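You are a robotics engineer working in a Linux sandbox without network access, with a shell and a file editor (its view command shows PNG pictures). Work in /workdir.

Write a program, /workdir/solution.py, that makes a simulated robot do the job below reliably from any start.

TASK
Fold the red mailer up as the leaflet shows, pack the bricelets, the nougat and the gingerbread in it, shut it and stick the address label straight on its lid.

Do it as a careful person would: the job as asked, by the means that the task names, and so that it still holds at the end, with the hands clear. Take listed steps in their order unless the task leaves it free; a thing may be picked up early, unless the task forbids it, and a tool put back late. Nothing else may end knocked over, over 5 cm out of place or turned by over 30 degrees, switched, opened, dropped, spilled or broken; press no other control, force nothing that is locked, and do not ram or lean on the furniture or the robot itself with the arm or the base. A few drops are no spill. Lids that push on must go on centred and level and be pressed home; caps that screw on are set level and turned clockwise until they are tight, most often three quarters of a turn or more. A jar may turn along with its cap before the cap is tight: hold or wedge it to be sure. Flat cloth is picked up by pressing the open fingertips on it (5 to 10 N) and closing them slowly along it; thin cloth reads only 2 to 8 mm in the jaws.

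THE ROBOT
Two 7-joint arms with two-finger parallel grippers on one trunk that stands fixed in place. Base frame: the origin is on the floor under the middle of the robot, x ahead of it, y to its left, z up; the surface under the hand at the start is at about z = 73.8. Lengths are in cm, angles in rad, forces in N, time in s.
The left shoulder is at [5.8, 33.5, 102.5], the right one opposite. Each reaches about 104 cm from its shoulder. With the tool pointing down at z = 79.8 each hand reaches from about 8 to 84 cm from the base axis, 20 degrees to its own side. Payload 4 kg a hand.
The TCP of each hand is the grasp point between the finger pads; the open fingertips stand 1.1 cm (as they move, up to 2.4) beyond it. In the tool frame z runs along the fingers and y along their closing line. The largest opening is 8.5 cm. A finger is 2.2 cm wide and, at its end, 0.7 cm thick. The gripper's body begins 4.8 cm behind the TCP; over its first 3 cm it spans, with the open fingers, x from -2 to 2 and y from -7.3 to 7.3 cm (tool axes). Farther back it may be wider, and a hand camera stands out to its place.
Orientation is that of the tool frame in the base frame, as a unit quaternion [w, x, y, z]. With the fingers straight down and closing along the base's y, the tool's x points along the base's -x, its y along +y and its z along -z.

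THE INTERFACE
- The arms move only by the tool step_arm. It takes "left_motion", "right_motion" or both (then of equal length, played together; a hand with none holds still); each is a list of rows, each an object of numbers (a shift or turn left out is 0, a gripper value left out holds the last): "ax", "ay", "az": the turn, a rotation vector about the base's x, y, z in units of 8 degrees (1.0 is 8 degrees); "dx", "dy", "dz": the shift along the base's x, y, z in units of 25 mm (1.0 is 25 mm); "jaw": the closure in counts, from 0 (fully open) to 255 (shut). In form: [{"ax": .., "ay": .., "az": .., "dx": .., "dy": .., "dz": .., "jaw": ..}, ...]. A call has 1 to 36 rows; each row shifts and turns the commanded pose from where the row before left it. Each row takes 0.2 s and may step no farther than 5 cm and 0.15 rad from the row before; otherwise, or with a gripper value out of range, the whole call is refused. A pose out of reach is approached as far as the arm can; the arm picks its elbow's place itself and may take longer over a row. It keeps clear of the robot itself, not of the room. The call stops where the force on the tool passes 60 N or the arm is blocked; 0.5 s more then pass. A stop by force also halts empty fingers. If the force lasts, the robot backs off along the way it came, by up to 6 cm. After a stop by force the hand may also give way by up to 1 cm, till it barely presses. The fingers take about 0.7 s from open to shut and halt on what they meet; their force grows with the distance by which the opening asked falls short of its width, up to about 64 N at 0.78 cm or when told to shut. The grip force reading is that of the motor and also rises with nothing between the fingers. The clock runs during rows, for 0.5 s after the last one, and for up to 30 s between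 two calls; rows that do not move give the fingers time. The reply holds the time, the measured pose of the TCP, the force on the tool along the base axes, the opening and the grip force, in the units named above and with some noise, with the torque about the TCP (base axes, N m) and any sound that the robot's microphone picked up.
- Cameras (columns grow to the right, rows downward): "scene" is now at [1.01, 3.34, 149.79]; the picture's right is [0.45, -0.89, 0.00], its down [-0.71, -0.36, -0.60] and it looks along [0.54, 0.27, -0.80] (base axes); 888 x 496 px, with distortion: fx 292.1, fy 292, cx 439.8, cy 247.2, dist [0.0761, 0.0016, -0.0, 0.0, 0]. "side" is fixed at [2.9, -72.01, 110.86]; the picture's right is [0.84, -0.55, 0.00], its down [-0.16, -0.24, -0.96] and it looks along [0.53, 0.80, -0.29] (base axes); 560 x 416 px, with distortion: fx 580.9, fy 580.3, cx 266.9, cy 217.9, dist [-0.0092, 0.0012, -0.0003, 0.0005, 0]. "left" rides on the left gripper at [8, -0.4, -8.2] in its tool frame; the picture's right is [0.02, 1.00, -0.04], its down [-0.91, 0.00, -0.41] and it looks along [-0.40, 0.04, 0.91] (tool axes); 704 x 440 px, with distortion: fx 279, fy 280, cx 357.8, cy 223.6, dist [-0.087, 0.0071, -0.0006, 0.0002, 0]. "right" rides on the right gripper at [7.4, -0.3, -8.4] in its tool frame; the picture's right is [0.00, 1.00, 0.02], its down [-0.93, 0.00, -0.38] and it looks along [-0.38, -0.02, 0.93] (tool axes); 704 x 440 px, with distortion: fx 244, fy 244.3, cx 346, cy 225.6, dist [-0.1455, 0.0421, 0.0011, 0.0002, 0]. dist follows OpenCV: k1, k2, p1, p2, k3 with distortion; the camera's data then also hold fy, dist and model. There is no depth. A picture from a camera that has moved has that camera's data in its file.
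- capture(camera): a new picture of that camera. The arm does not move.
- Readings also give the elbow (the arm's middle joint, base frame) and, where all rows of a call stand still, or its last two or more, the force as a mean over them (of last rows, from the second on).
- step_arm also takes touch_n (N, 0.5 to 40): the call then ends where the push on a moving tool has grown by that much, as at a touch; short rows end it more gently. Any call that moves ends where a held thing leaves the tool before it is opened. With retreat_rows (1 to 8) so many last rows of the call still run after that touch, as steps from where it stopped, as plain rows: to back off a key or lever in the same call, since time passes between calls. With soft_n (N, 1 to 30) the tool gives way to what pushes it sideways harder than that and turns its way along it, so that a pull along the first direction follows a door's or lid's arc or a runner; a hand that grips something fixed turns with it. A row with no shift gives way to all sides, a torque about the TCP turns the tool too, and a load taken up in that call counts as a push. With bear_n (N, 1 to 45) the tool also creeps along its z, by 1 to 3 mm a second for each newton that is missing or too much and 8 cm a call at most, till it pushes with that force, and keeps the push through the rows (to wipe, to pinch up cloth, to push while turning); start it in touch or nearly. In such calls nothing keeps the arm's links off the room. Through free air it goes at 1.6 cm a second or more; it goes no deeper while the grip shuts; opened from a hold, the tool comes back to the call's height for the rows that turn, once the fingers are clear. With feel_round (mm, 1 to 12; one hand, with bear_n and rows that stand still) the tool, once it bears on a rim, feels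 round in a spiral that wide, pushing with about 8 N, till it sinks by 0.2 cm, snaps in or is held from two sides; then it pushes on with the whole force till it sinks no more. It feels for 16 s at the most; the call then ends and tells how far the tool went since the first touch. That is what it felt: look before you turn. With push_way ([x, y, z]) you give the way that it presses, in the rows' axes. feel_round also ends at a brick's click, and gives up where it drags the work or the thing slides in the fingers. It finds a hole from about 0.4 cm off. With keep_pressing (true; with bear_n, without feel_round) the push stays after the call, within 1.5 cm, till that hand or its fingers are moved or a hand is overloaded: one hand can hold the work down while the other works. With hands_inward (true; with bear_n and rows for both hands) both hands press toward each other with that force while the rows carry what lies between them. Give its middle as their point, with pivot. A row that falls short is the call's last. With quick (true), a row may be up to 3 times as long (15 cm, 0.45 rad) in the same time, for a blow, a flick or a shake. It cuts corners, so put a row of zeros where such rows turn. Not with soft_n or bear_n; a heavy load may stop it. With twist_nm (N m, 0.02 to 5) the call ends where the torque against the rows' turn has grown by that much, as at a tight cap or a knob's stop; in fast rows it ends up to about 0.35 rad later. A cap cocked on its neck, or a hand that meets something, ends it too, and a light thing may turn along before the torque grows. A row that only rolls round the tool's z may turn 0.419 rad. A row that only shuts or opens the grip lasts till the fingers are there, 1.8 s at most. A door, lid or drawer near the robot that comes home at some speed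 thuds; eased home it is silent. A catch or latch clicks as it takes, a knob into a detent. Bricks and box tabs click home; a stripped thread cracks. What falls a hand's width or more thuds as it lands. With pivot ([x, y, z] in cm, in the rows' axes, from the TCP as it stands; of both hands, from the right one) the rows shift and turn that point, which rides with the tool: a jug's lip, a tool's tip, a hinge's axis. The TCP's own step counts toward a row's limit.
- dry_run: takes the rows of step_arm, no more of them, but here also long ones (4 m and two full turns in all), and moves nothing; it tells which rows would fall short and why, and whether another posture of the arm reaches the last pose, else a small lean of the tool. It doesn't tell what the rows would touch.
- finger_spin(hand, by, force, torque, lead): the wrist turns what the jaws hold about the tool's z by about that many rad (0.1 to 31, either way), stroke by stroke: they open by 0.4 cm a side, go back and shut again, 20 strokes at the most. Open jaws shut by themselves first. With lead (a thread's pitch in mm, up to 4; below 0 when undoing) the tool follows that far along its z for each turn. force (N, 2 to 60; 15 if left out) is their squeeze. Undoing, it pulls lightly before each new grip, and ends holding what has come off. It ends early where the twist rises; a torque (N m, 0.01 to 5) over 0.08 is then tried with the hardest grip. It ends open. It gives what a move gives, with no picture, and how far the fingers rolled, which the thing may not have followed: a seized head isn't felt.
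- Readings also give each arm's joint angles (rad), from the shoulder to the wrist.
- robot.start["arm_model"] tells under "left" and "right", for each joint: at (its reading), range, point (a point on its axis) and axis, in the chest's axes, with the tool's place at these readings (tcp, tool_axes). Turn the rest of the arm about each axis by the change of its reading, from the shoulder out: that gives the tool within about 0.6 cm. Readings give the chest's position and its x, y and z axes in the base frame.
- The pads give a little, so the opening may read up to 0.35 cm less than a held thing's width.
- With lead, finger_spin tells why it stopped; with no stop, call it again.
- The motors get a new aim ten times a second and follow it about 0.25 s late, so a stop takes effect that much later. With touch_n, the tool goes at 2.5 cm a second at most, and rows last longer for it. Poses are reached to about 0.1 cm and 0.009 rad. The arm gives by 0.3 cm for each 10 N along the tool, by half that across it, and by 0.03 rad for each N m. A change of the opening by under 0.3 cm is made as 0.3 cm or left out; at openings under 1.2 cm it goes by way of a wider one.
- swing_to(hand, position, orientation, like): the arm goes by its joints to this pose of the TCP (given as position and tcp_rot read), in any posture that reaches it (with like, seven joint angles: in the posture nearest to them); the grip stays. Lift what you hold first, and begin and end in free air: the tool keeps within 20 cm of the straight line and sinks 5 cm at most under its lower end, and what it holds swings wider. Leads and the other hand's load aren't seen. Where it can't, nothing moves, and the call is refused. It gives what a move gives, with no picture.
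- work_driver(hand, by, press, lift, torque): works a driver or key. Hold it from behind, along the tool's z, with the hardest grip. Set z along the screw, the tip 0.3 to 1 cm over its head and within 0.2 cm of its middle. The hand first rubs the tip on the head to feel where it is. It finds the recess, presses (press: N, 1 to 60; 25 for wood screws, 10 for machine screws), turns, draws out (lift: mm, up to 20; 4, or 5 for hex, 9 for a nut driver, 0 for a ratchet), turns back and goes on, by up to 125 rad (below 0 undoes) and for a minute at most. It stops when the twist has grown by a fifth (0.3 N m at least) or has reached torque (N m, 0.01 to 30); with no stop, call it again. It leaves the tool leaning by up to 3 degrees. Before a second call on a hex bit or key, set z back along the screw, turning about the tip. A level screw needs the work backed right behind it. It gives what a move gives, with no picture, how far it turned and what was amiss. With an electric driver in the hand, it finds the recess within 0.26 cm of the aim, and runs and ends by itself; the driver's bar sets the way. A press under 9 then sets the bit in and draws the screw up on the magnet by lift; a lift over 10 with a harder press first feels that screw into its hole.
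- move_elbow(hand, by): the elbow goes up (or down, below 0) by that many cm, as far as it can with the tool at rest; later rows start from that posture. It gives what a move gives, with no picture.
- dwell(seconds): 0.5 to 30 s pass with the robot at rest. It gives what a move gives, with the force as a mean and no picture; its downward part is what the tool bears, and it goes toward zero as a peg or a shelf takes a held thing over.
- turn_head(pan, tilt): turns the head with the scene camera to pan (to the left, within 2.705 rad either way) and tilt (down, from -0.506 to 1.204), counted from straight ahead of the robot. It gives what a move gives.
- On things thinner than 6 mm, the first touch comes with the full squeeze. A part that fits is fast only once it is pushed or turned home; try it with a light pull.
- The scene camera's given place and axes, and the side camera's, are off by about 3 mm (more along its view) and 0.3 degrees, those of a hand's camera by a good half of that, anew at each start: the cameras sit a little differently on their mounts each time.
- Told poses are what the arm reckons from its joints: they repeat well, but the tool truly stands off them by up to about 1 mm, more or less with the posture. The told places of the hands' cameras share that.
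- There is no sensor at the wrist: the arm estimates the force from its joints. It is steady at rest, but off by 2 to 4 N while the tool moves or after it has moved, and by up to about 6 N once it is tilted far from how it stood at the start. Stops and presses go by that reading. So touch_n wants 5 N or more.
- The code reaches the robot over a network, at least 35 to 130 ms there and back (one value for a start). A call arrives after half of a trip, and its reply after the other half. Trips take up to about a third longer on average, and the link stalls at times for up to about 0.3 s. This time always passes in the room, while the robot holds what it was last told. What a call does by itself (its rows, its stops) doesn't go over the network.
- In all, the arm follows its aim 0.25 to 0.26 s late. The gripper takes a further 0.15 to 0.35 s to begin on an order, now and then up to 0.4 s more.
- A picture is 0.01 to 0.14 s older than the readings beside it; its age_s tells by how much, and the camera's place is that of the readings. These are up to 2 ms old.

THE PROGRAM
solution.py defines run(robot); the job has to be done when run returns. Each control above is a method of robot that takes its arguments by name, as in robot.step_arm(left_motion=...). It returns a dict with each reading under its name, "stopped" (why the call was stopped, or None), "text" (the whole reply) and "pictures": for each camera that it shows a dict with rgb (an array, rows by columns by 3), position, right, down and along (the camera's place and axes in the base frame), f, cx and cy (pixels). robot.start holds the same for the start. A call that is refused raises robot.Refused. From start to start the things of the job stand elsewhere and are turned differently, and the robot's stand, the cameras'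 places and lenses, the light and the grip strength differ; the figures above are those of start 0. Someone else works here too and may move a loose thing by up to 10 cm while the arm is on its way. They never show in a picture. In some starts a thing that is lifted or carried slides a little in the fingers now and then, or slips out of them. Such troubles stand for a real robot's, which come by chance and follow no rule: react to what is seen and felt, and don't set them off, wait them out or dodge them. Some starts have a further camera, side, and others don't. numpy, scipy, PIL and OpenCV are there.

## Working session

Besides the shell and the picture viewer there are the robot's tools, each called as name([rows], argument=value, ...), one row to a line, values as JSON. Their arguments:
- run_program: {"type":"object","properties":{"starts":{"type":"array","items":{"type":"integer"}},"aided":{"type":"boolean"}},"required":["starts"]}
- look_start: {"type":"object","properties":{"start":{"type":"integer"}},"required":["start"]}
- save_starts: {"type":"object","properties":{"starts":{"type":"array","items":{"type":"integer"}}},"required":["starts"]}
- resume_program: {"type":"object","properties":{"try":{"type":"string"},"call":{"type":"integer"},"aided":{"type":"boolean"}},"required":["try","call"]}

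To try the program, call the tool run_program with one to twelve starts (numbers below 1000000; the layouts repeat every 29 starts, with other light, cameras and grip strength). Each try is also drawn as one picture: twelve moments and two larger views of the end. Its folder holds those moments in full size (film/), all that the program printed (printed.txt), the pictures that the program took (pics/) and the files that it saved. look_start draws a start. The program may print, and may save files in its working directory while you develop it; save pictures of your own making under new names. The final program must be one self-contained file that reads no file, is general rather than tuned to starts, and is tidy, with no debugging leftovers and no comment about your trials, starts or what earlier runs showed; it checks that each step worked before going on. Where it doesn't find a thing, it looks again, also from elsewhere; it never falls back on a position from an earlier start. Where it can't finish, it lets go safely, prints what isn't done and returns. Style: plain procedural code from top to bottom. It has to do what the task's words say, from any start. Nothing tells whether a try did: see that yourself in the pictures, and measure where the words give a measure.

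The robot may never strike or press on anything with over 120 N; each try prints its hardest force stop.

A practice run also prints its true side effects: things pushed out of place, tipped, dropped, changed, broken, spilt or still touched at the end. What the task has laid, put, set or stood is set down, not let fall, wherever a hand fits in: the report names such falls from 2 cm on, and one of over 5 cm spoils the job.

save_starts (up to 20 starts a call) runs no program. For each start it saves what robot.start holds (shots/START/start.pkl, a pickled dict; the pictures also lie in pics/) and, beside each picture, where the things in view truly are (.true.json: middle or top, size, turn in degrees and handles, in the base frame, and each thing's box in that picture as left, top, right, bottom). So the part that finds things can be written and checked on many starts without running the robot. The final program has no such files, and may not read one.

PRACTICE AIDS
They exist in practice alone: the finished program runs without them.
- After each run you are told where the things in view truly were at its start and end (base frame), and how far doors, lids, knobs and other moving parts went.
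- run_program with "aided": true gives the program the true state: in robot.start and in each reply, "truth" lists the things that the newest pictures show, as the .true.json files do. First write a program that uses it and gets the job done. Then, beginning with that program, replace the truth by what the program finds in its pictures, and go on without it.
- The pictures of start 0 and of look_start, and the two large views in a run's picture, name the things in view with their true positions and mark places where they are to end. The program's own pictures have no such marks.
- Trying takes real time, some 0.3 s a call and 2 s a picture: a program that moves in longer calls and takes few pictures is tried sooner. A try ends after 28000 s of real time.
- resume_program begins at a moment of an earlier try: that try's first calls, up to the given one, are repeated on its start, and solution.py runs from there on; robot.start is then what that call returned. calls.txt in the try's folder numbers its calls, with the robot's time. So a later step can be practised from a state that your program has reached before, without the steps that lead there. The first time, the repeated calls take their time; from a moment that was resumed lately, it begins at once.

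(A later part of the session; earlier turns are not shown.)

```bash
cd /workdir && cat src/c_find.py src/d_prep.py src/e_cartons.py
```

```text
# ---------------------------------------------------------------- finding things

CARTONS = {"bricelets": (12.5, 5.2), "nougat": (11.5, 4.0), "gingerbread": (10.0, 5.5)}
COLOURS = {"nougat": green, "gingerbread": blue}
CARTON_HEIGHT = 1.6
FEEDER_HEIGHT = 7.5
BAND = 1.7


def local(place, points):
    """Base-frame points in a place's own frame."""
    return (np.asarray(points) - placed(place, (0, 0, 0))) @ turn(UP, place["yaw"])


def on_table(points):
    """Whether points lie over the table's free part, in front of the leaflet."""
    points = local(state.edge, points)
    return (abs(points[..., 0]) < 54) & (points[..., 1] > 0) & (points[..., 1] < 44 + 6 * (abs(points[..., 0]) > 28))


def paleness(view, points):
    """How much brighter than the table round it each grid point is."""
    _, g, b = channels(view)
    bright = seen_at(view, (g + b) / 2, points)
    usable = on_table(points) & (bright > 0) & (seen_at(view, red(view), points) < -0.5)
    weight = usable.astype(np.float32)
    for _ in range(3):
        table = cv2.GaussianBlur(bright * weight, (0, 0), 16) / (cv2.GaussianBlur(weight, (0, 0), 16) + 1e-6) + 1
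        weight = (usable & (abs(bright / table - 1) < 0.2)).astype(np.float32)
    return np.where(usable, bright / table - 1, 0)


def find_blank(view):
    points = level(state.table)
    spot = densest(points, np.maximum(seen_at(view, red(view), points), 0), 9)
    guesses = [{**spot, "x": spot["x"] + 5 * sin(yaw), "y": spot["y"] - 5 * cos(yaw), "yaw": yaw, **dict.fromkeys(PANELS, 0)}
               for yaw in range(-270, 90, 15)]
    spread = {"x": 3, "y": 3, "yaw": 10}
    return match_outline([view], red, mailer, match_area([view], red, mailer, guesses, spread, 40), {**spread, "z": 1})


def find_edge(view, blank):
    """The table's front edge: the first long line before the mailer where the picture turns darker."""
    depths = span(8, 30, 0.25)
    grid = np.stack(np.meshgrid(-depths, span(-50, 50, 1), [0]), -1)[:, :, 0][..., [1, 0, 2]]
    image = sum(channels(view)) * (red(view) < -0.3)
    yaws = span(-105, -75, 0.5)
    falls = []
    for yaw in yaws:
        bright = seen_at(view, image, placed({**blank, "yaw": yaw}, grid))
        seen = (bright[:, :-3] > 0) & (bright[:, 3:] > 0)
        falls.append((ratio(bright[:, :-3], bright[:, 3:], 1, 0.2) * seen).sum(0) / (seen.sum(0) + 10))
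    falls = np.array(falls)
    first = np.argmax(falls.max(0) > min(0.4, 0.85 * falls.max()))
    best, depth = np.unravel_index(np.argmax(falls[:, first:first + 8]), falls[:, first:first + 8].shape)
    x, y, z = placed({**blank, "yaw": yaws[best]}, (0, 0.6 - depths[first + depth], 0))
    return {"x": x, "y": y, "z": z, "yaw": yaws[best], "fit": 1.8 * falls.max()}


def spot_carton(name, view):
    """A carton's rough place from one picture."""
    points = level(state.table + CARTON_HEIGHT)
    length, width = CARTONS[name]
    colour = COLOURS.get(name)
    if colour:
        values = seen_at(view, colour(view), points)
    else:
        values = 3 * paleness(view, points) * (seen_at(view, np.maximum(green(view), blue(view)), points) < 0)
    away = np.linalg.norm(local(state.label, points)[..., :2] - (0, 3), axis=-1) > 16
    guess = {**densest(points, np.clip(values, 0, 1) * on_table(points) * away, 2.5), "length": length, "width": width}
    colour = colour or pale_at({**guess, "yaw": 0, "length": 6, "width": 6})
    guesses = [{**guess, "yaw": yaw} for yaw in range(0, 180, 15)]
    return measure_carton(name, view, match_area([view], colour, rectangle, guesses, {"x": 2, "y": 2, "yaw": 10}, 12))


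def measure_carton(name, view, guess):
    colour = COLOURS.get(name) or pale_at(guess)
    place = match_outline([view], colour, rectangle, guess, {"x": 1, "y": 1, "yaw": 10, "length": 0.8, "width": 0.4})
    a, b, c, d = rectangle(place)[0]
    filled = (seen_at(view, colour(view), np.linspace(np.linspace(a, b, 25), np.linspace(d, c, 25), 15)) > 0).mean()
    sized = np.allclose((place["length"], place["width"]), CARTONS[name], rtol=0.1, atol=1.2)
    return {**place, "fit": place["fit"] * (filled > 0.3) * sized}


def spot_label(view):
    """The label's white part, found with the red band and the dark feeder behind it."""
    points = level(state.table + FEEDER_HEIGHT)
    pale = np.clip(paleness(view, points), -0.5, 0.5).astype(np.float32)
    redness = (seen_at(view, red(view), points) > 0).astype(np.float32)
    offsets = np.stack(np.meshgrid(span(-12, 12, 0.5), span(-12, 12, 0.5), [0]), -1)[:, :, 0]
    results = []
    for yaw in range(-180, 1, 6):
        u, v, _ = np.moveaxis(offsets @ turn(UP, yaw), -1, 0)
        white, band, feeder = [1.0 * ((abs(u) < 5) & (v > a) & (v < b)) for a, b in ((-3.7, 3.7), (3.7, 5.5), (5.5, 10))]
        scores = cv2.filter2D(pale, -1, white - feeder) + cv2.filter2D(redness, -1, 2 * band - feeder)
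        results.append((scores.max(), yaw, *points.reshape(-1, 3)[np.argmax(scores)]))
    _, yaw, x, y, z = max(results)
    return measure_label([view], {"x": x, "y": y, "z": z, "yaw": yaw, "length": 10, "width": 9.1 - BAND})


def measure_label(views, guess, **slack):
    """The label's white part, found in the last view and fitted to all; slack is for its slopes and height."""
    spread = {"x": 2, "y": 2, "yaw": 20}
    place = match_area(views[-1:], pale_at(guess), rectangle, [guess], spread, 12)
    if slack:
        place = match_area(views, pale_at(place), rectangle, [place], {**spread, **slack}, 12)
    return match_outline(views, pale_at(place), rectangle, place, {**spread, "z": 0.05, "length": 0.2, "width": 0.2, **slack})


def locate(creases=None, hands=(), others=({},)):
    """Measures the mailer's place and these creases' angles anew; others are states that it may be in as well."""
    spread = {"x": 1.5, "y": 1.5, "yaw": 4, **(creases or {})}
    guesses = [{**box, "x": box["x"] + dx, "y": box["y"] + dy}
               for box in ({**state.box, **other} for other in others) for dx in (0, -6, 6) for dy in (0, -6, 6)]
    for cameras, least in ((hands, 0.6), (SIDES, 0.4)):
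        views = look("scene", *cameras)
        place = match_outline(views, red, mailer, match_area(views, red, mailer, guesses, spread, 36), spread)
        if place["fit"] > least:
            moved = apart(place, state.box) + abs(place["yaw"] - state.box["yaw"]) / 6
            state.box = place
            work_at(place)
            return moved
    raise Trouble("the mailer is not seen as it should be")


# ---------------------------------------------------------------- getting ready

def go_home():
    move({side: [home(side)] for side in SIDES})


def look_round(find, what):
    """Looks for a thing with the head's camera, then with the head turned, then with the hands' cameras."""
    for pan, camera in ((0, "scene"), (0.35, "scene"), (-0.35, "scene"), (0, LEFT), (0, RIGHT)):
        if pan:
            read(state.robot.turn_head(pan=pan, tilt=1.0))
        view = look(camera)[0]
        if pan:
            read(state.robot.turn_head(pan=0, tilt=1.0))
        place = find(view)
        if place["fit"] > 0.6:
            return place
    raise Trouble(f"the {what} is not in sight")


def calibrate():
    """Feels the table's height and finds, on the flat blank, how the cameras sit on their mounts."""
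    for _ in range(3):
        state.box = look_round(find_blank, "mailer")
        x, y, z = placed(state.box, (0, 5, 0))
        work_at({"x": min(x, 58), "y": y, "z": z, "yaw": -90})
        views = []
        for u, v, height, camera in ((14, -3, 27, 180), (12, 0, 17, 90), (13, 6, 24, 0)):
            move({side: [at((side * u, v, height), down(side * camera), OPEN)] for side in SIDES})
            views += look(*SIDES)
        side = LEFT if y > 0 else RIGHT
        work_at(state.box)
        move({side: [at((side * 2, 0, 12), down(0), OPEN)], -side: [home(-side)]})
        go(side, at((side * 2, 0, 3), down(0), OPEN))
        touched = go(side, at((side * 2, 0, -2.5), down(0), OPEN), step=0.2, touch_n=8)
        height = state.origin[2] + fingertips(side)[2] - CARD
        go(side, here(side, (0, 0, 12)), home(side))
        if touched and locate() < 0.3:
            spread = {(name, k): size * error for name, size in (("scene", 1), ("left", 0.6), ("right", 0.6))
                      for k, error in enumerate((0.3, 0.3, 0.8, 0.3, 0.3, 0.3))}
            guess = {**state.box, "z": height, **dict.fromkeys(spread, 0)}
            place = match_outline(views + look("scene"), red, mailer, guess, {"x": 3, "y": 3, "yaw": 10, **spread},
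                                  (2.5, 1.5, 1.0, 0.6, 0.4))
            if place["fit"] > 0.7:
                state.mounts = {key: place.pop(key) for key in spread}
                state.box, state.table = place, height
                return
    raise Trouble("the flat mailer could not be measured")


def survey():
    read(state.robot.turn_head(pan=0, tilt=1.0))
    state.aim = {side: (*pose(side), OPEN) for side in SIDES}
    for side in sorted(SIDES, key=lambda s: abs(pose(s)[0][1])):
        swing_home(side)
    calibrate()
    state.edge = look_round(lambda view: find_edge(view, state.box), "table's edge")
    state.label = look_round(spot_label, "label")
    state.cartons = {name: look_round(lambda view: spot_carton(name, view), name) for name in CARTONS}


def choose_places():
    """Where to start the fold over the table's edge and where to go on: clear of the feeder, midway between the arms."""
    edge = state.edge
    feeder = local(edge, placed(state.label, [(u, v, 0) for u in (-6, 6) for v in (-2, 10.6)]))[:, 0].max()
    cartons = min(local(edge, rectangle(carton)[0])[:, 0].min() for carton in state.cartons.values())
    middle, depth, _ = local(edge, (53, 0, 0))
    u = max(feeder + 29.5, np.clip(cartons - 26.5, middle - 6, middle))
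    state.overhang = dict(zip("xyz", placed(edge, (u, 8.5, 0))), yaw=edge["yaw"])
    state.pulled = shifted(state.overhang, (0, np.clip(37 - state.overhang["x"], -8, 0), 0))
    state.bench = dict(zip("xyz", placed(edge, (u, np.clip(depth, 10, 26), 0))), yaw=-90)


def next_push(box):
    """Where the next push takes the blank toward the table's edge, and the point and outward direction that each hand pushes at."""
    u, v, _ = local(state.overhang, placed(box, (0, 0, 0)))
    yaw = wrap(box["yaw"] - state.overhang["yaw"])
    spots = {side: (vec(side * 15.9, 5.85, 0), Y) for side in SIDES}
    if v > 1 and abs(yaw) < 3 * v:
        u, v, yaw = u + v * sin(yaw / 2), 0, 0
    elif v > 1 and yaw > 0:
        u, v = u + v * sin(yaw) / cos(yaw), 0
    elif abs(yaw) > 4:
        spots = {side: (vec(side * 14.45, -7.6 if side * yaw > 0 else 9.6, 0), side * X) for side in SIDES}
        pivot = np.clip(np.clip(u / sin(yaw), *(v - vec(6.5, -1)) / (1 - cos(yaw))), -4, 16)
        u, v, yaw = u - pivot * sin(yaw), v - pivot * (1 - cos(yaw)), 0
    else:
        return None, None
    return dict(zip("xyz", placed(state.overhang, (u, v, 0))), yaw=state.overhang["yaw"] + yaw), spots


def way_to(goal, start):
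    """Places on the arc from one place to another."""
    yaw, shift = wrap(goal["yaw"] - start["yaw"]) + 1e-6, local(start, placed(goal, (0, 0, 0)))
    return [dict(zip("xyz", placed(start, turn(UP, (f - 1) * yaw / 2) @ shift * sin(f * yaw / 2) / sin(yaw / 2))),
                 yaw=start["yaw"] + f * yaw) for f in span(0, 1, 0.1)]


def distance_to(polygons):
    """A function that tells how near a rectangle comes to these polygons, seen from above."""
    free = np.ones((400, 400), np.uint8)
    for polygon in polygons:
        cv2.fillConvexPoly(free, np.round(2 * polygon[:, :2] + (100, 200)).astype(np.int32), 0)
    distances = cv2.distanceTransform(free, cv2.DIST_L2, 5) / 2

    def distance(place):
        corners = rectangle(place)[0][:, :2]
        cells = np.round(2 * np.linspace(corners, np.roll(corners, 1, 0), 12) + (100, 200)).astype(int).clip(0, 399)
        return distances[cells[..., 1], cells[..., 0]].min()
    return distance


def make_room():
    """Sets aside the cartons that lie on the blank or in its way."""
    choose_places()
    way = [state.box]
    while goal := next_push(way[-1])[0]:
        way += way_to(goal, way[-1])
    way += way_to(state.overhang, way[-1])
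    swept = [panel for place in way for panel in mailer(place)]
    flaps = {"length": 49, "width": 12}
    swept += [rectangle({**place, "length": 36, "width": 20})[0] for place in way]
    swept += rectangle({**state.overhang, **flaps, "width": 34})
    swept += [rectangle({**place, **flaps})[0] for place in way_to(state.bench, state.overhang)]
    from_mailer = distance_to(swept)
    for name in CARTONS:
        for _ in range(4):
            carton = state.cartons[name]
            if from_mailer(carton) > 1:
                break
            from_others = distance_to_others(name)
            spots = [{**carton, "x": carton["x"] + dx, "y": carton["y"] + dy, "yaw": yaw, "cost": np.hypot(dx, dy) + cost}
                     for dx in range(-12, 30, 2) for dy in range(-24, 1, 2) for yaw, cost in ((carton["yaw"], 0), (0, 5))]
            spots = (spot for spot in sorted(spots, key=lambda s: s["cost"])
                     if from_mailer(spot) > 3 and from_others(spot) > 3.5 and on_table(rectangle(spot)[0] - 4 * X).all())
            spot = next(spots, None)
            if spot is None:
                break
            set_aside(name, spot)


# ---------------------------------------------------------------- the cartons

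GRIP_HEIGHT = 0.45


def over_carton(carton, height, opening, back=0.0):
    """The right hand with its jaws across a carton and its fingertips at that height over the table."""
    yaw = wrap(carton["yaw"], 180)
    tool = frame(-UP, (cos(yaw), sin(yaw), 0))
    tcp = vec(carton["x"], carton["y"], state.table + height + finger_length(min(carton["width"], opening)))
    return tcp - back * tool[:, 0], tool, opening


def holding():
    return grip_force(RIGHT) > 0.5


def find_again(name):
    go(RIGHT, home(RIGHT))
    state.cartons[name] = look_round(lambda view: spot_carton(name, view), name)


def distance_to_others(name):
    return distance_to([rectangle(carton)[0] for other, carton in state.cartons.items() if other != name])


def push_clear(name, distance):
    """Pushes a carton lengthwise off or away from its neighbours."""
    carton, from_mailer = state.cartons[name], distance_to(mailer(state.box))

    def room(way):
        finger = shifted(carton, (-way * (carton["length"] / 2 + 1.8), 0, 0), length=2.2, width=2.7)
        goal = shifted(carton, (way * 9, 0, 0))
        free = distance(finger) > 0 and on_table(rectangle(goal)[0]).all() and min(from_mailer(finger), from_mailer(goal)) > 2
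        return free, distance({**goal, "length": 2.2, "width": carton["width"] + 4})

    way = max(SIDES, key=room)
    first, last = [shifted(carton, (way * (u - carton["length"] / 2), 0, 0)) for u in (-1.8, 7.9)]
    go(RIGHT, over_carton(first, 8, 0), over_carton(first, 3.5, 0))
    if not go(RIGHT, over_carton(first, 0.5, 0), touch_n=8):
        go(RIGHT, over_carton(last, 0.5, 0), step=0.8)
    go(RIGHT, here(RIGHT, (0, 0, 9)))
    find_again(name)


def squeeze(carton, newtons):
    """Shuts the jaws round a soft carton, a little further each time, until they press on it with that force.

    Each time they are at once told to ease off: by too little to move them, but it keeps them from driving on.
    """
    for opening in carton["width"] + span(0.35, -0.7, 0.05):
        go(RIGHT, over_carton(carton, GRIP_HEIGHT + 0.1, opening + 0.5))
        go(RIGHT, *[here(RIGHT, -0.025 * (k + 1) * UP, opening + 0.04 * k) for k in range(4)])
        if grip_force(RIGHT) > newtons:
            return


def pick(name):
    """Takes a carton gently by its long sides, lifts it a little and tells its width."""
    slips = 0
    for _ in range(8):
        carton = state.cartons[name]
        go(RIGHT, over_carton(carton, 11, OPEN, 6))
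        seen = spot_carton(name, look(RIGHT)[0])
        if seen["fit"] < 0.6:
            find_again(name)
            continue
        state.cartons[name] = seen
        if apart(seen, carton) > 2:
            continue
        opening, distance = seen["width"] + 1.4, distance_to_others(name)
        if distance({**seen, "length": 2.2, "width": opening + 2}) == 0:
            push_clear(name, distance)
            continue
        go(RIGHT, over_carton(seen, 3.5, opening))
        again = measure_carton(name, look(RIGHT)[0], seen)
        if again["fit"] > 0.4 and apart(again, seen) < 0.7 and not go(RIGHT, over_carton(seen, GRIP_HEIGHT, opening), touch_n=8):
            squeeze(seen, 2 + slips / 2)
            go(RIGHT, over_carton(seen, 3, state.aim[RIGHT][2]), step=1.5)
            if holding():
                return gap(RIGHT) + 0.05
            slips += 1
        go(RIGHT, here(RIGHT, opening=opening))
        go(RIGHT, here(RIGHT, (0, 0, 9)))
    raise Trouble(f"the {name} could not be picked up")


def set_aside(name, spot):
    spot = {**spot, "width": pick(name)}
    grip = state.aim[RIGHT][2]
    go(RIGHT, over_carton(spot, 3, grip), step=2.5)
    if holding():
        go(RIGHT, over_carton(spot, 0.5, grip), touch_n=10)
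    go(RIGHT, here(RIGHT, opening=spot["width"] + 1.4))
    go(RIGHT, here(RIGHT, (0, 0, 6)))
    find_again(name)


def pile(layers):
    return CARD + 1.65 * layers


def lay_in(width, layer):
    """Carries the held carton over the side wall and sets it down in the box, whose walls the knuckles only just pass."""
    tool, steep, grip = down(-90, 0, -0.08), down(-90, 0, -0.25), state.aim[RIGHT][2]
    v, height = ((0.75, 2.15), (0.35, 2.7), (0.1, 4.3))[layer]
    entry = vec(0, 1.45, height + 1.65)
    for waypoint in (at((18, -2, 9.5), tool, grip), at((0, -2, 9.5), tool, grip), at((0, 1.2, 6.5), steep, grip)):
        if holding():
            go(RIGHT, waypoint)
    laid = holding()
    if laid:
        for shift in (0, 0.4, -0.4):
            touched = go(RIGHT, at(entry + shift * Y, steep, grip), at((0, v + shift, height), tool, grip), touch_n=12)
            if not touched or fingertips(RIGHT)[2] < height + 0.6 or shift < 0:
                break
            go(RIGHT, at((0, 1.2, 6.5), steep, grip))
        go(RIGHT, here(RIGHT, opening=width + 0.35))
        go(RIGHT, here(RIGHT, (0, 0, max(0, pile(layer + 1) + 0.7 - fingertips(RIGHT)[2]))), step=0.5)
    go(RIGHT, here(RIGHT, opening=2.5))
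    if fingertips(RIGHT)[0] < 9:
        go(RIGHT, at((0, 0, 6.5), tool, 2.5), at((0, -2, 12), tool, 2.5), step=2)
    go(RIGHT, at((6, -2, 12), tool, OPEN))
    return laid


def inside(name, top):
    """Whether the right hand's camera sees a carton's colour in the box."""
    view = look(RIGHT)[0]
    colour = COLOURS[name](view) + 0.5 if name in COLOURS else -red(view)
    grid = np.stack(np.meshgrid(span(-7, 7, 0.25), span(-4, 4, 0.25), [top]), -1)
    return (seen_at(view, colour, placed(state.box, grid)) > 0).mean() > 0.04


def pack(name):
    """Lays a carton on the pile in the middle of the box, where the wings and the tuck pass it."""
    layer = len(CARTONS) - len(state.cartons)
    for _ in range(5):
        width = pick(name)
        u, v, _ = fingertips(RIGHT)
        go(RIGHT, here(RIGHT, (max(0, 29 - u) * (v > 0), 0, 0)), at((27, -2, 3.5), down(-90), state.aim[RIGHT][2]))
        locate(OPEN_BOX)
        packed = lay_in(width, layer) or inside(name, pile(layer + 1))
        go(RIGHT, here(RIGHT, (20, 0, 0)))
        if not packed:
            find_again(name)
        if packed or apart(state.cartons[name], state.box) < 7:
            del state.cartons[name]
            return
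    raise Trouble(f"the {name} kept slipping")
```

```bash
cd /workdir && cat src/f_fold.py
```

```text
# ---------------------------------------------------------------- front and back walls

OPEN_BOX = {"back": 4, "lid": 5, "tuck": 3}


def pinching(side):
    return 0.08 < gap(side) < 0.5


def slide_blank():
    """Pushes the flat blank by its edges, with the fingertips' narrow sides, until it lies square over the table's edge."""
    def pushing(places, height, away):
        paths = {side: [] for side in SIDES}
        for place in places:
            work_at(place)
            for side, (point, outward) in spots.items():
                paths[side].append(at(point + (1.1 + away) * outward + height * UP, down(-90 * outward[0], -0.07 * outward[0])))
        return paths

    for _ in range(8):
        goal, spots = next_push(state.box)
        if goal is None:
            return
        way = way_to(goal, state.box)
        move(pushing(way[:1], 9, 0.8))
        move(pushing(way[:1], 1, 0.8))
        if locate() < 0.6:
            move(pushing(way[:1], -0.25, 0.8), step=0.5)
            move(pushing(way, -0.25, -0.15), step=0.4)
            move(pushing(way[-1:], 0.3, 0.6), step=0.5)
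        move({side: [here(side, (0, 0, 9))] for side in SIDES})
        locate(others=[{}] + way[2::2])
    raise Trouble("the blank does not follow the hands")


def press_floor(side):
    """Slides the blank over the table's edge and sets a hand's open fingertips firmly on its floor."""
    locate()
    for _ in range(3):
        slide_blank()
        go(side, *[at((side * 3.8, 2.5, z), down(0), OPEN) for z in (8, 0.6)])
        if locate() < 0.7:
            return press(side, 18)
        go(side, here(side, (0, 0, 8)))
    raise Trouble("the blank does not stay in place")


def wall_grip(side):
    return down(-side * 90, side * 0.45)


def hook_tool(side):
    return down(180, side * 0.1, -0.35)


def swung(side, angle, radius=11.8):
    """The hand on the front wall, with the floor swung up by that angle about its back crease."""
    wall = np.interp(angle, [90, 150], [90, 115])
    point = (side * 5, 5.85 - radius * cos(angle) - 4.2 * cos(wall), 0.1 + radius * sin(angle) + 4.2 * sin(wall))
    return at(point, turn(X, 90 - wall) @ wall_grip(side))


def choose_holder():
    """The hand that takes the front wall: the one that reaches better both under it and over the lid."""
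    def margin(side):
        work_at(state.pulled)
        far = leeway(side, swung(side, 150))
        work_at(state.overhang)
        near = leeway(side, at((side * 6, -15.2, -2), hook_tool(side)))
        return near if far > -1 else min(near, far)
    state.holder = max(SIDES, key=margin)


def pinch_front(side, opening, lead):
    """Takes the front wall from above and stands it upright; it may lean outward by the lead."""
    tool = wall_grip(side)
    go(side, at((side * 7.5, -5.85 - lead, 9.5), tool, opening), at((side * 5, -5.85 - lead, 4.3), tool, opening))
    for first in (opening, 2, 2):
        go(side, *[at((side * 5, -5.85 - lead * g / opening, 4.3), tool, g) for g in span(first, 0, 1)])
        wait(0.5)
        if pinching(side) and np.linalg.norm(force(side)) < 9:
            state.box["front"] = 90
            return True
    leave_front(side)
    return False


def leave_front(side):
    go(side, here(side, opening=4))
    go(side, here(side, (side * 3, 0, 8)))


def hook_front(side, angle):
    """Gets a fingertip under the front wall at that angle, creases the wall past upright and takes hold of it."""
    tool, u = hook_tool(side), side * 6
    below = [at((u, -13.6, -2.9), tool), at((u, -13, -3.1), tool)] if angle == 0 else []
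    arc = [(a, np.interp(a, [0, 30], [6.1, 5.6])) for a in span(angle, 128, 6)]
    go(side, at((u + side * 12, -8, 14), down(180)), at((u, -14.5, 9), down(180)), at((u, -15.2, 2), tool), *below)
    go(side, *[at((u, -6.89 - r * cos(a) - 0.1 * sin(a), r * sin(a) - 0.36), tool) for a, r in arc], step=1)
    go(side, at((u, -11, 4.5), tool), at((u, -12, 9.5), tool))
    return pinch_front(side, OPEN, 2.15)


def raise_front():
    choose_holder()
    press_floor(-state.holder)
    for _ in range(3):
        if hook_front(state.holder, 0):
            return
        locate({"front": 20}, SIDES, ({"front": 0}, {"front": 60}))
    raise Trouble("the front wall did not come up")


def crease_back():
    """Swings the floor over the pinned lid, far enough for the back wall to stay up, and slides the box to its place."""
    side = state.holder
    go(-side, here(-side, (0, 0, 3)))
    state.box.update(state.pulled)
    work_at(state.box)
    go(side, swung(side, 0, 11.7), step=1)
    pin = down(side * 90, -side * 0.55, -0.15)
    go(-side, at((-side * 6, 29, 4), pin), at((-side * 6, 29, 1), pin))
    press(-side, 22)
    go(side, *[swung(side, a) for a in span(0, 150, 6)])
    go(side, *[swung(side, a) for a in span(150, 90, 8)])
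    go(-side, here(-side, (0, 0, 3)), at((-side * 18, 24, 14), pin), at((-side * 30, 16, 22), down(180)))
    go(side, *[swung(side, a, np.interp(a, [0, 20], [11.7, 12])) for a in span(90, 0, 6)])
    creases = {"back": 12, "lid": 5, "tuck": 3}
    locate(creases, others=({"back": 56}, {"back": 20}))
    if not pinching(side) or state.box["back"] < 40:
        raise Trouble("the back wall did not stay up")
    work_at(state.bench)
    go(side, swung(side, 0, 11.7), step=1)
    state.box.update(state.bench)
    locate(creases)


def flatten_back(side):
    """Presses the back wall nearly flat onto the floor, so that it springs back no farther than upright."""
    def pushing(angle):
        radius = np.interp(angle, [60, 90, 120], [13, 12, 6.3])
        lean = np.interp(angle, [125, 145], [0.8, 0.2])
        point = (side * np.interp(angle, [90, 145], [9.5, 4.5]), 6.95 + radius * cos(angle), 0.2 + radius * sin(angle))
        return at(point, down(180, side * lean, 0.2))

    tool, behind = down(180, side * 0.8), state.box["back"] - 27
    go(side, at((side * 21, 17, 9), tool), pushing(behind))
    go(side, *[pushing(a) for a in span(behind, 161, 6)], step=1.5)
    for _ in range(8):
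        wait(2.5)
        if fingertips(side)[2] < 2.6:
            break
    go(side, *[pushing(a) for a in span(161, 70, 5)], step=1.5)
    go(side, at((side * 21, 11, 12), tool))


def set_back():
    """With the box pinned by a side flap, sets the back wall upright and takes hold of the front wall again."""
    side = state.holder
    go(-side, *[at((-side * 22, 0, z), wall_grip(-side), 7) for z in (8, 1)])
    press(-side, 30)
    leave_front(side)
    for upright in (86, 86, 80, 80, 80):
        go(side, at((side * 21, -3, 13), down(180, side * 0.8)))
        locate({**OPEN_BOX, "front": 8, "back": 8}, [side], ({"front": 38, "back": 90}, {"front": 38, "back": 55}))
        if state.box["back"] < upright:
            flatten_back(side)
        elif hook_front(side, 20):
            return go(-side, here(-side, (0, 0, 8)))
    raise Trouble("the front and back walls could not be stood upright")


# ---------------------------------------------------------------- the double side walls

def fold_ears(side):
    """Sweeps both ears of a side well past square, so that they spring back to about square."""
    def behind(end, angle, tool, height, radius=4.0):
        along, normal = vec(side * cos(angle), -end * sin(angle), 0), vec(side * sin(angle), end * cos(angle), 0)
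        finger = 0.1 + 1.1 * abs(normal @ tool[:, 0]) + 0.9 * abs(normal @ tool[:, 1])
        return vec(side * 9.07, end * 5.85, height) + radius * along + finger * normal

    def under_wing(angle):
        return down(180, side * np.interp(angle, [60, 125], [1.2, 0.8]), np.interp(angle, [60, 125], [0, -0.45]))

    tool = under_wing(0)
    start = behind(1, 0, tool, 2.3) + vec(side * 0.5, 2.7, 0)
    go(side, at(start - 8 * tool[:, 2] + 12 * UP, tool), at(start - 5 * tool[:, 2], tool), at(start, tool))
    go(side, *[at(behind(1, a, under_wing(a), 2, np.interp(a, [0, 60], [4.5, 4])), under_wing(a))
               for a in span(0, 172, 12)], step=1)
    wait(2)
    tool = under_wing(150)
    go(side, *[at(behind(1, a, tool, 2), tool) for a in span(172, 75, 12)], at((side * 13, 0, 3), tool), step=1.5)
    tool = down(180, side * 0.35)
    start = behind(-1, -10, tool, 3)
    go(side, at((side * 14, -1, 10), tool), at(start + 7 * UP, tool), at(start, tool))
    go(side, *[at(behind(-1, a, tool, 3), tool) for a in span(0, 162, 12)], step=1)
    wait(2)
    go(side, *[at(behind(-1, a, tool, 3), tool) for a in span(162, 70, 12)], at((side * 14, -3, 10), tool), step=1.5)
    state.box.update({("front ear", side): 90, ("back ear", side): 90})


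def stand_back_wall(side):
    """Nudges the back wall just upright: less, and its ear holds the side wall's top up; more, and the wing is in the flap's way."""
    tool, pushing = down(180, side * 0.8), down(180, side * 0.8, 0.25)
    aside = at((side * 24, 2, 13), tool)
    go(side, aside)
    for v in (7, 6.4, None):
        locate({**OPEN_BOX, "back": 10}, [side])
        if state.box["back"] > 86 or v is None:
            return
        go(side, at((side * 21, 15.5, 12), tool), at((side * 9.5, 15.5, 12), tool))
        go(side, at((side * 9.5, v, 12), pushing), step=1)
        go(side, at((side * 9.5, 10, 12), pushing), step=0.3)
        go(side, at((side * 21, 12, 13), tool), aside)


def raise_flap(side, first):
    """Tips the box to get a fingertip under the side flap's end, and lifts the flap upright."""
    roll, pivot, lean = (12, 15.5, 20) if first else (14, 9.4, 0)
    tool, pivot, foot = down(180, side * 0.42), vec(-side * pivot, 0, 0), vec(0, -5.85, 0.1)
    rest = state.aim[-side]

    def held(tip, wall):
        tipping, leaning = turn(Y, -side * tip), turn(X, wall)
        tcp = pivot + tipping @ (foot + leaning @ (local(state.box, rest[0]) - foot) - pivot)
        return placed(state.box, tcp), state.axes @ tipping @ leaning @ state.axes.T @ rest[1], 0

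    def hook(angle, tip=0, shift=(0, 0, 0)):
        end = pivot + turn(Y, -side * tip) @ (vec(side * (9.3 + 14.55 * cos(angle)), -1.5, 14.55 * sin(angle)) - pivot)
        return at(end + 2.6 * tool[:, 2] + 1.35 * side * np.sign(tool[0, 1]) * tool[:, 1] + shift, tool)

    move({-side: [held(roll, 0)], side: [hook(-3, roll, (side * 1.5, 0, 8))]})
    go(side, hook(-3, roll, (side * 1.5, 0, 0)))
    go(side, hook(-3, roll), step=1)
    parts = span(0, 1, 0.15)
    move({-side: [held(roll * (1 - f), lean * min(1, 3 * f)) for f in parts],
          side: [hook(38 * f, roll * (1 - f)) for f in parts]}, step=1)
    for upright in (83, 82, 0):
        go(side, *[hook(a) for a in span(38, 88, 4)])
        go(-side, rest)
        locate({("outer", side): 8, "back": 5}, [-side], [{("outer", side): a, "back": 86, "lid": 0} for a in (88, 45, 0)])
        if state.box["outer", side] < 70 or state.box["back"] > upright:
            break
        go(side, *[hook(a) for a in span(88, 30, 4)], hook(30, 0, (side * 2, 0, 6)))
        state.box["outer", side] = 44
        stand_back_wall(side)
        go(side, hook(30, 0, (side * 2, 0, 6)), hook(30))
    return state.box["outer", side] > 70


def astride(side, height, opening):
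    """The jaws over a side wall, with the outer finger against it."""
    return at((side * 9.5, -1.5, height), down(180), opening, side * np.sign(down(180)[0, 1]))


def roll_in(side):
    """One finger backs the outer wall while the other rolls the inner wall over the ears."""
    tool = down(180, side * 0.42)

    def over(angle, opening):
        radius = np.interp(angle, [0, 90], [4.3, 4.6])
        finger = 0.1 + max(0, 0.7 * cos(angle + 23), 1.35 * cos(angle + 23) - 0.5 * sin(angle + 23))
        u = 9.3 - 0.5 * sin(angle / 2) - radius * sin(angle) + finger * cos(angle)
        z = 7.3 + 0.5 * cos(angle / 2) + radius * cos(angle) + finger * sin(angle)
        return at((side * u, -1.5, z), tool, opening, -side * np.sign(tool[0, 1]))

    go(side, *[over(0, g) for g in span(0, 6.8, 0.5)])
    go(side, *[over(a, 6.8) for a in span(0, 90, 6)])


def gather_side(side):
    """Comes at a rolled wall that has sprung open from outside, and stands it upright between the open jaws."""
    tool = down(180, side * 0.55)
    way = [at((side * u, -1.5, z), tool, OPEN, side * np.sign(tool[0, 1])) for u, z in ((18, 12), (18, 4.5), (9.8, 4.8))]
    go(side, way[0])
    go(side, *way[1:], step=0.7)


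def clamp_side(side):
    """Squeezes the double wall until its tabs have scraped over the floor to their slots, and lets go with a downward drag."""
    go(side, astride(side, 5.2, 4.9), astride(side, 4.5, 4), step=0.15, turn_step=0.04)
    go(side, *[astride(side, 4.3, g) for g in span(3.5, 2.1, 0.35)])
    if gap(side) > 2.6:
        raise Trouble("an inner wall did not roll in")
    for _ in range(8):
        go(side, astride(side, 2.6, 2), astride(side, 2.6, 1.8))
        go(side, (*astride(side, 2.6, 0.7)[:2], 0))
        for _ in range(3):
            wait(1.5)
            if gap(side) < 0.82:
                go(side, here(side, (0, 0, -0.6)), step=0.3)
                go(side, here(side, opening=0.5))
                return go(side, at((side * 9.1, -1.5, 2.1), down(180), 3))
        go(side, at((side * 9.1, -1.5, 2.6), down(180), 2.5))


def lock_side(side):
    """Clamps the double wall and presses its top down until both tabs click home."""
    tool, clicks = down(180), state.clicks
    shut, sprung = [dict(zip([("outer", side), ("top", side), ("inner", side)], angles)) for angles in ([90] * 3, (50, 40, 68))]
    for _ in range(3):
        clamp_side(side)
        go(side, at((side * 9.1, -1.5, 8.6), tool, 3))
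        go(side, at((side * 9, -1.5, 8.2), tool))
        for height in span(7.1, 5.9, 0.3):
            if state.clicks < clicks + 2 and force(side)[2] < 36:
                go(side, at((side * 9, -1.5, height), tool), step=0.3)
        go(side, at((side * 9, -1.5, 10), tool), at((side * 12, -5, 13), tool, 4), at((side * 22, -5, 14), tool, 4))
        if state.clicks >= clicks + 2:
            return locate(OPEN_BOX, [side], [shut])
        locate(OPEN_BOX, [side], (shut, sprung))
        stand_back_wall(side)
        gather_side(side)
    raise Trouble("a side wall's tabs did not click home")


def build_side(side, first):
    """Builds one double wall while the other hand holds the front wall."""
    for _ in range(3):
        fold_ears(side)
        stand_back_wall(side)
        if raise_flap(side, first):
            break
        go(side, here(side, (side * 3, -2, 8)))
    else:
        raise Trouble("the side flap did not come up")
    roll_in(side)
    lock_side(side)


def first_side():
    build_side(-state.holder, True)


def second_side():
    side = state.holder
    leave_front(side)
    go(side, at((side * 24, -6, 16), down(180)))
    for opening, lead in ((4, 0.35), (6, 1.0), (OPEN, 2.15)):
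        state.box["front"] = 86
        locate({**OPEN_BOX, "front": 4}, [-side])
        if pinch_front(-side, opening, lead):
            break
    else:
        raise Trouble("the front wall could not be taken")
    locate(OPEN_BOX, [side])
    build_side(side, False)
    leave_front(-side)
    move({s: [at((s * 24, -6, 16), down(180)), home(s)] for s in SIDES})
    for s in SIDES:
        swing_home(s)
    state.box["front"] = 89
    locate(OPEN_BOX)
```

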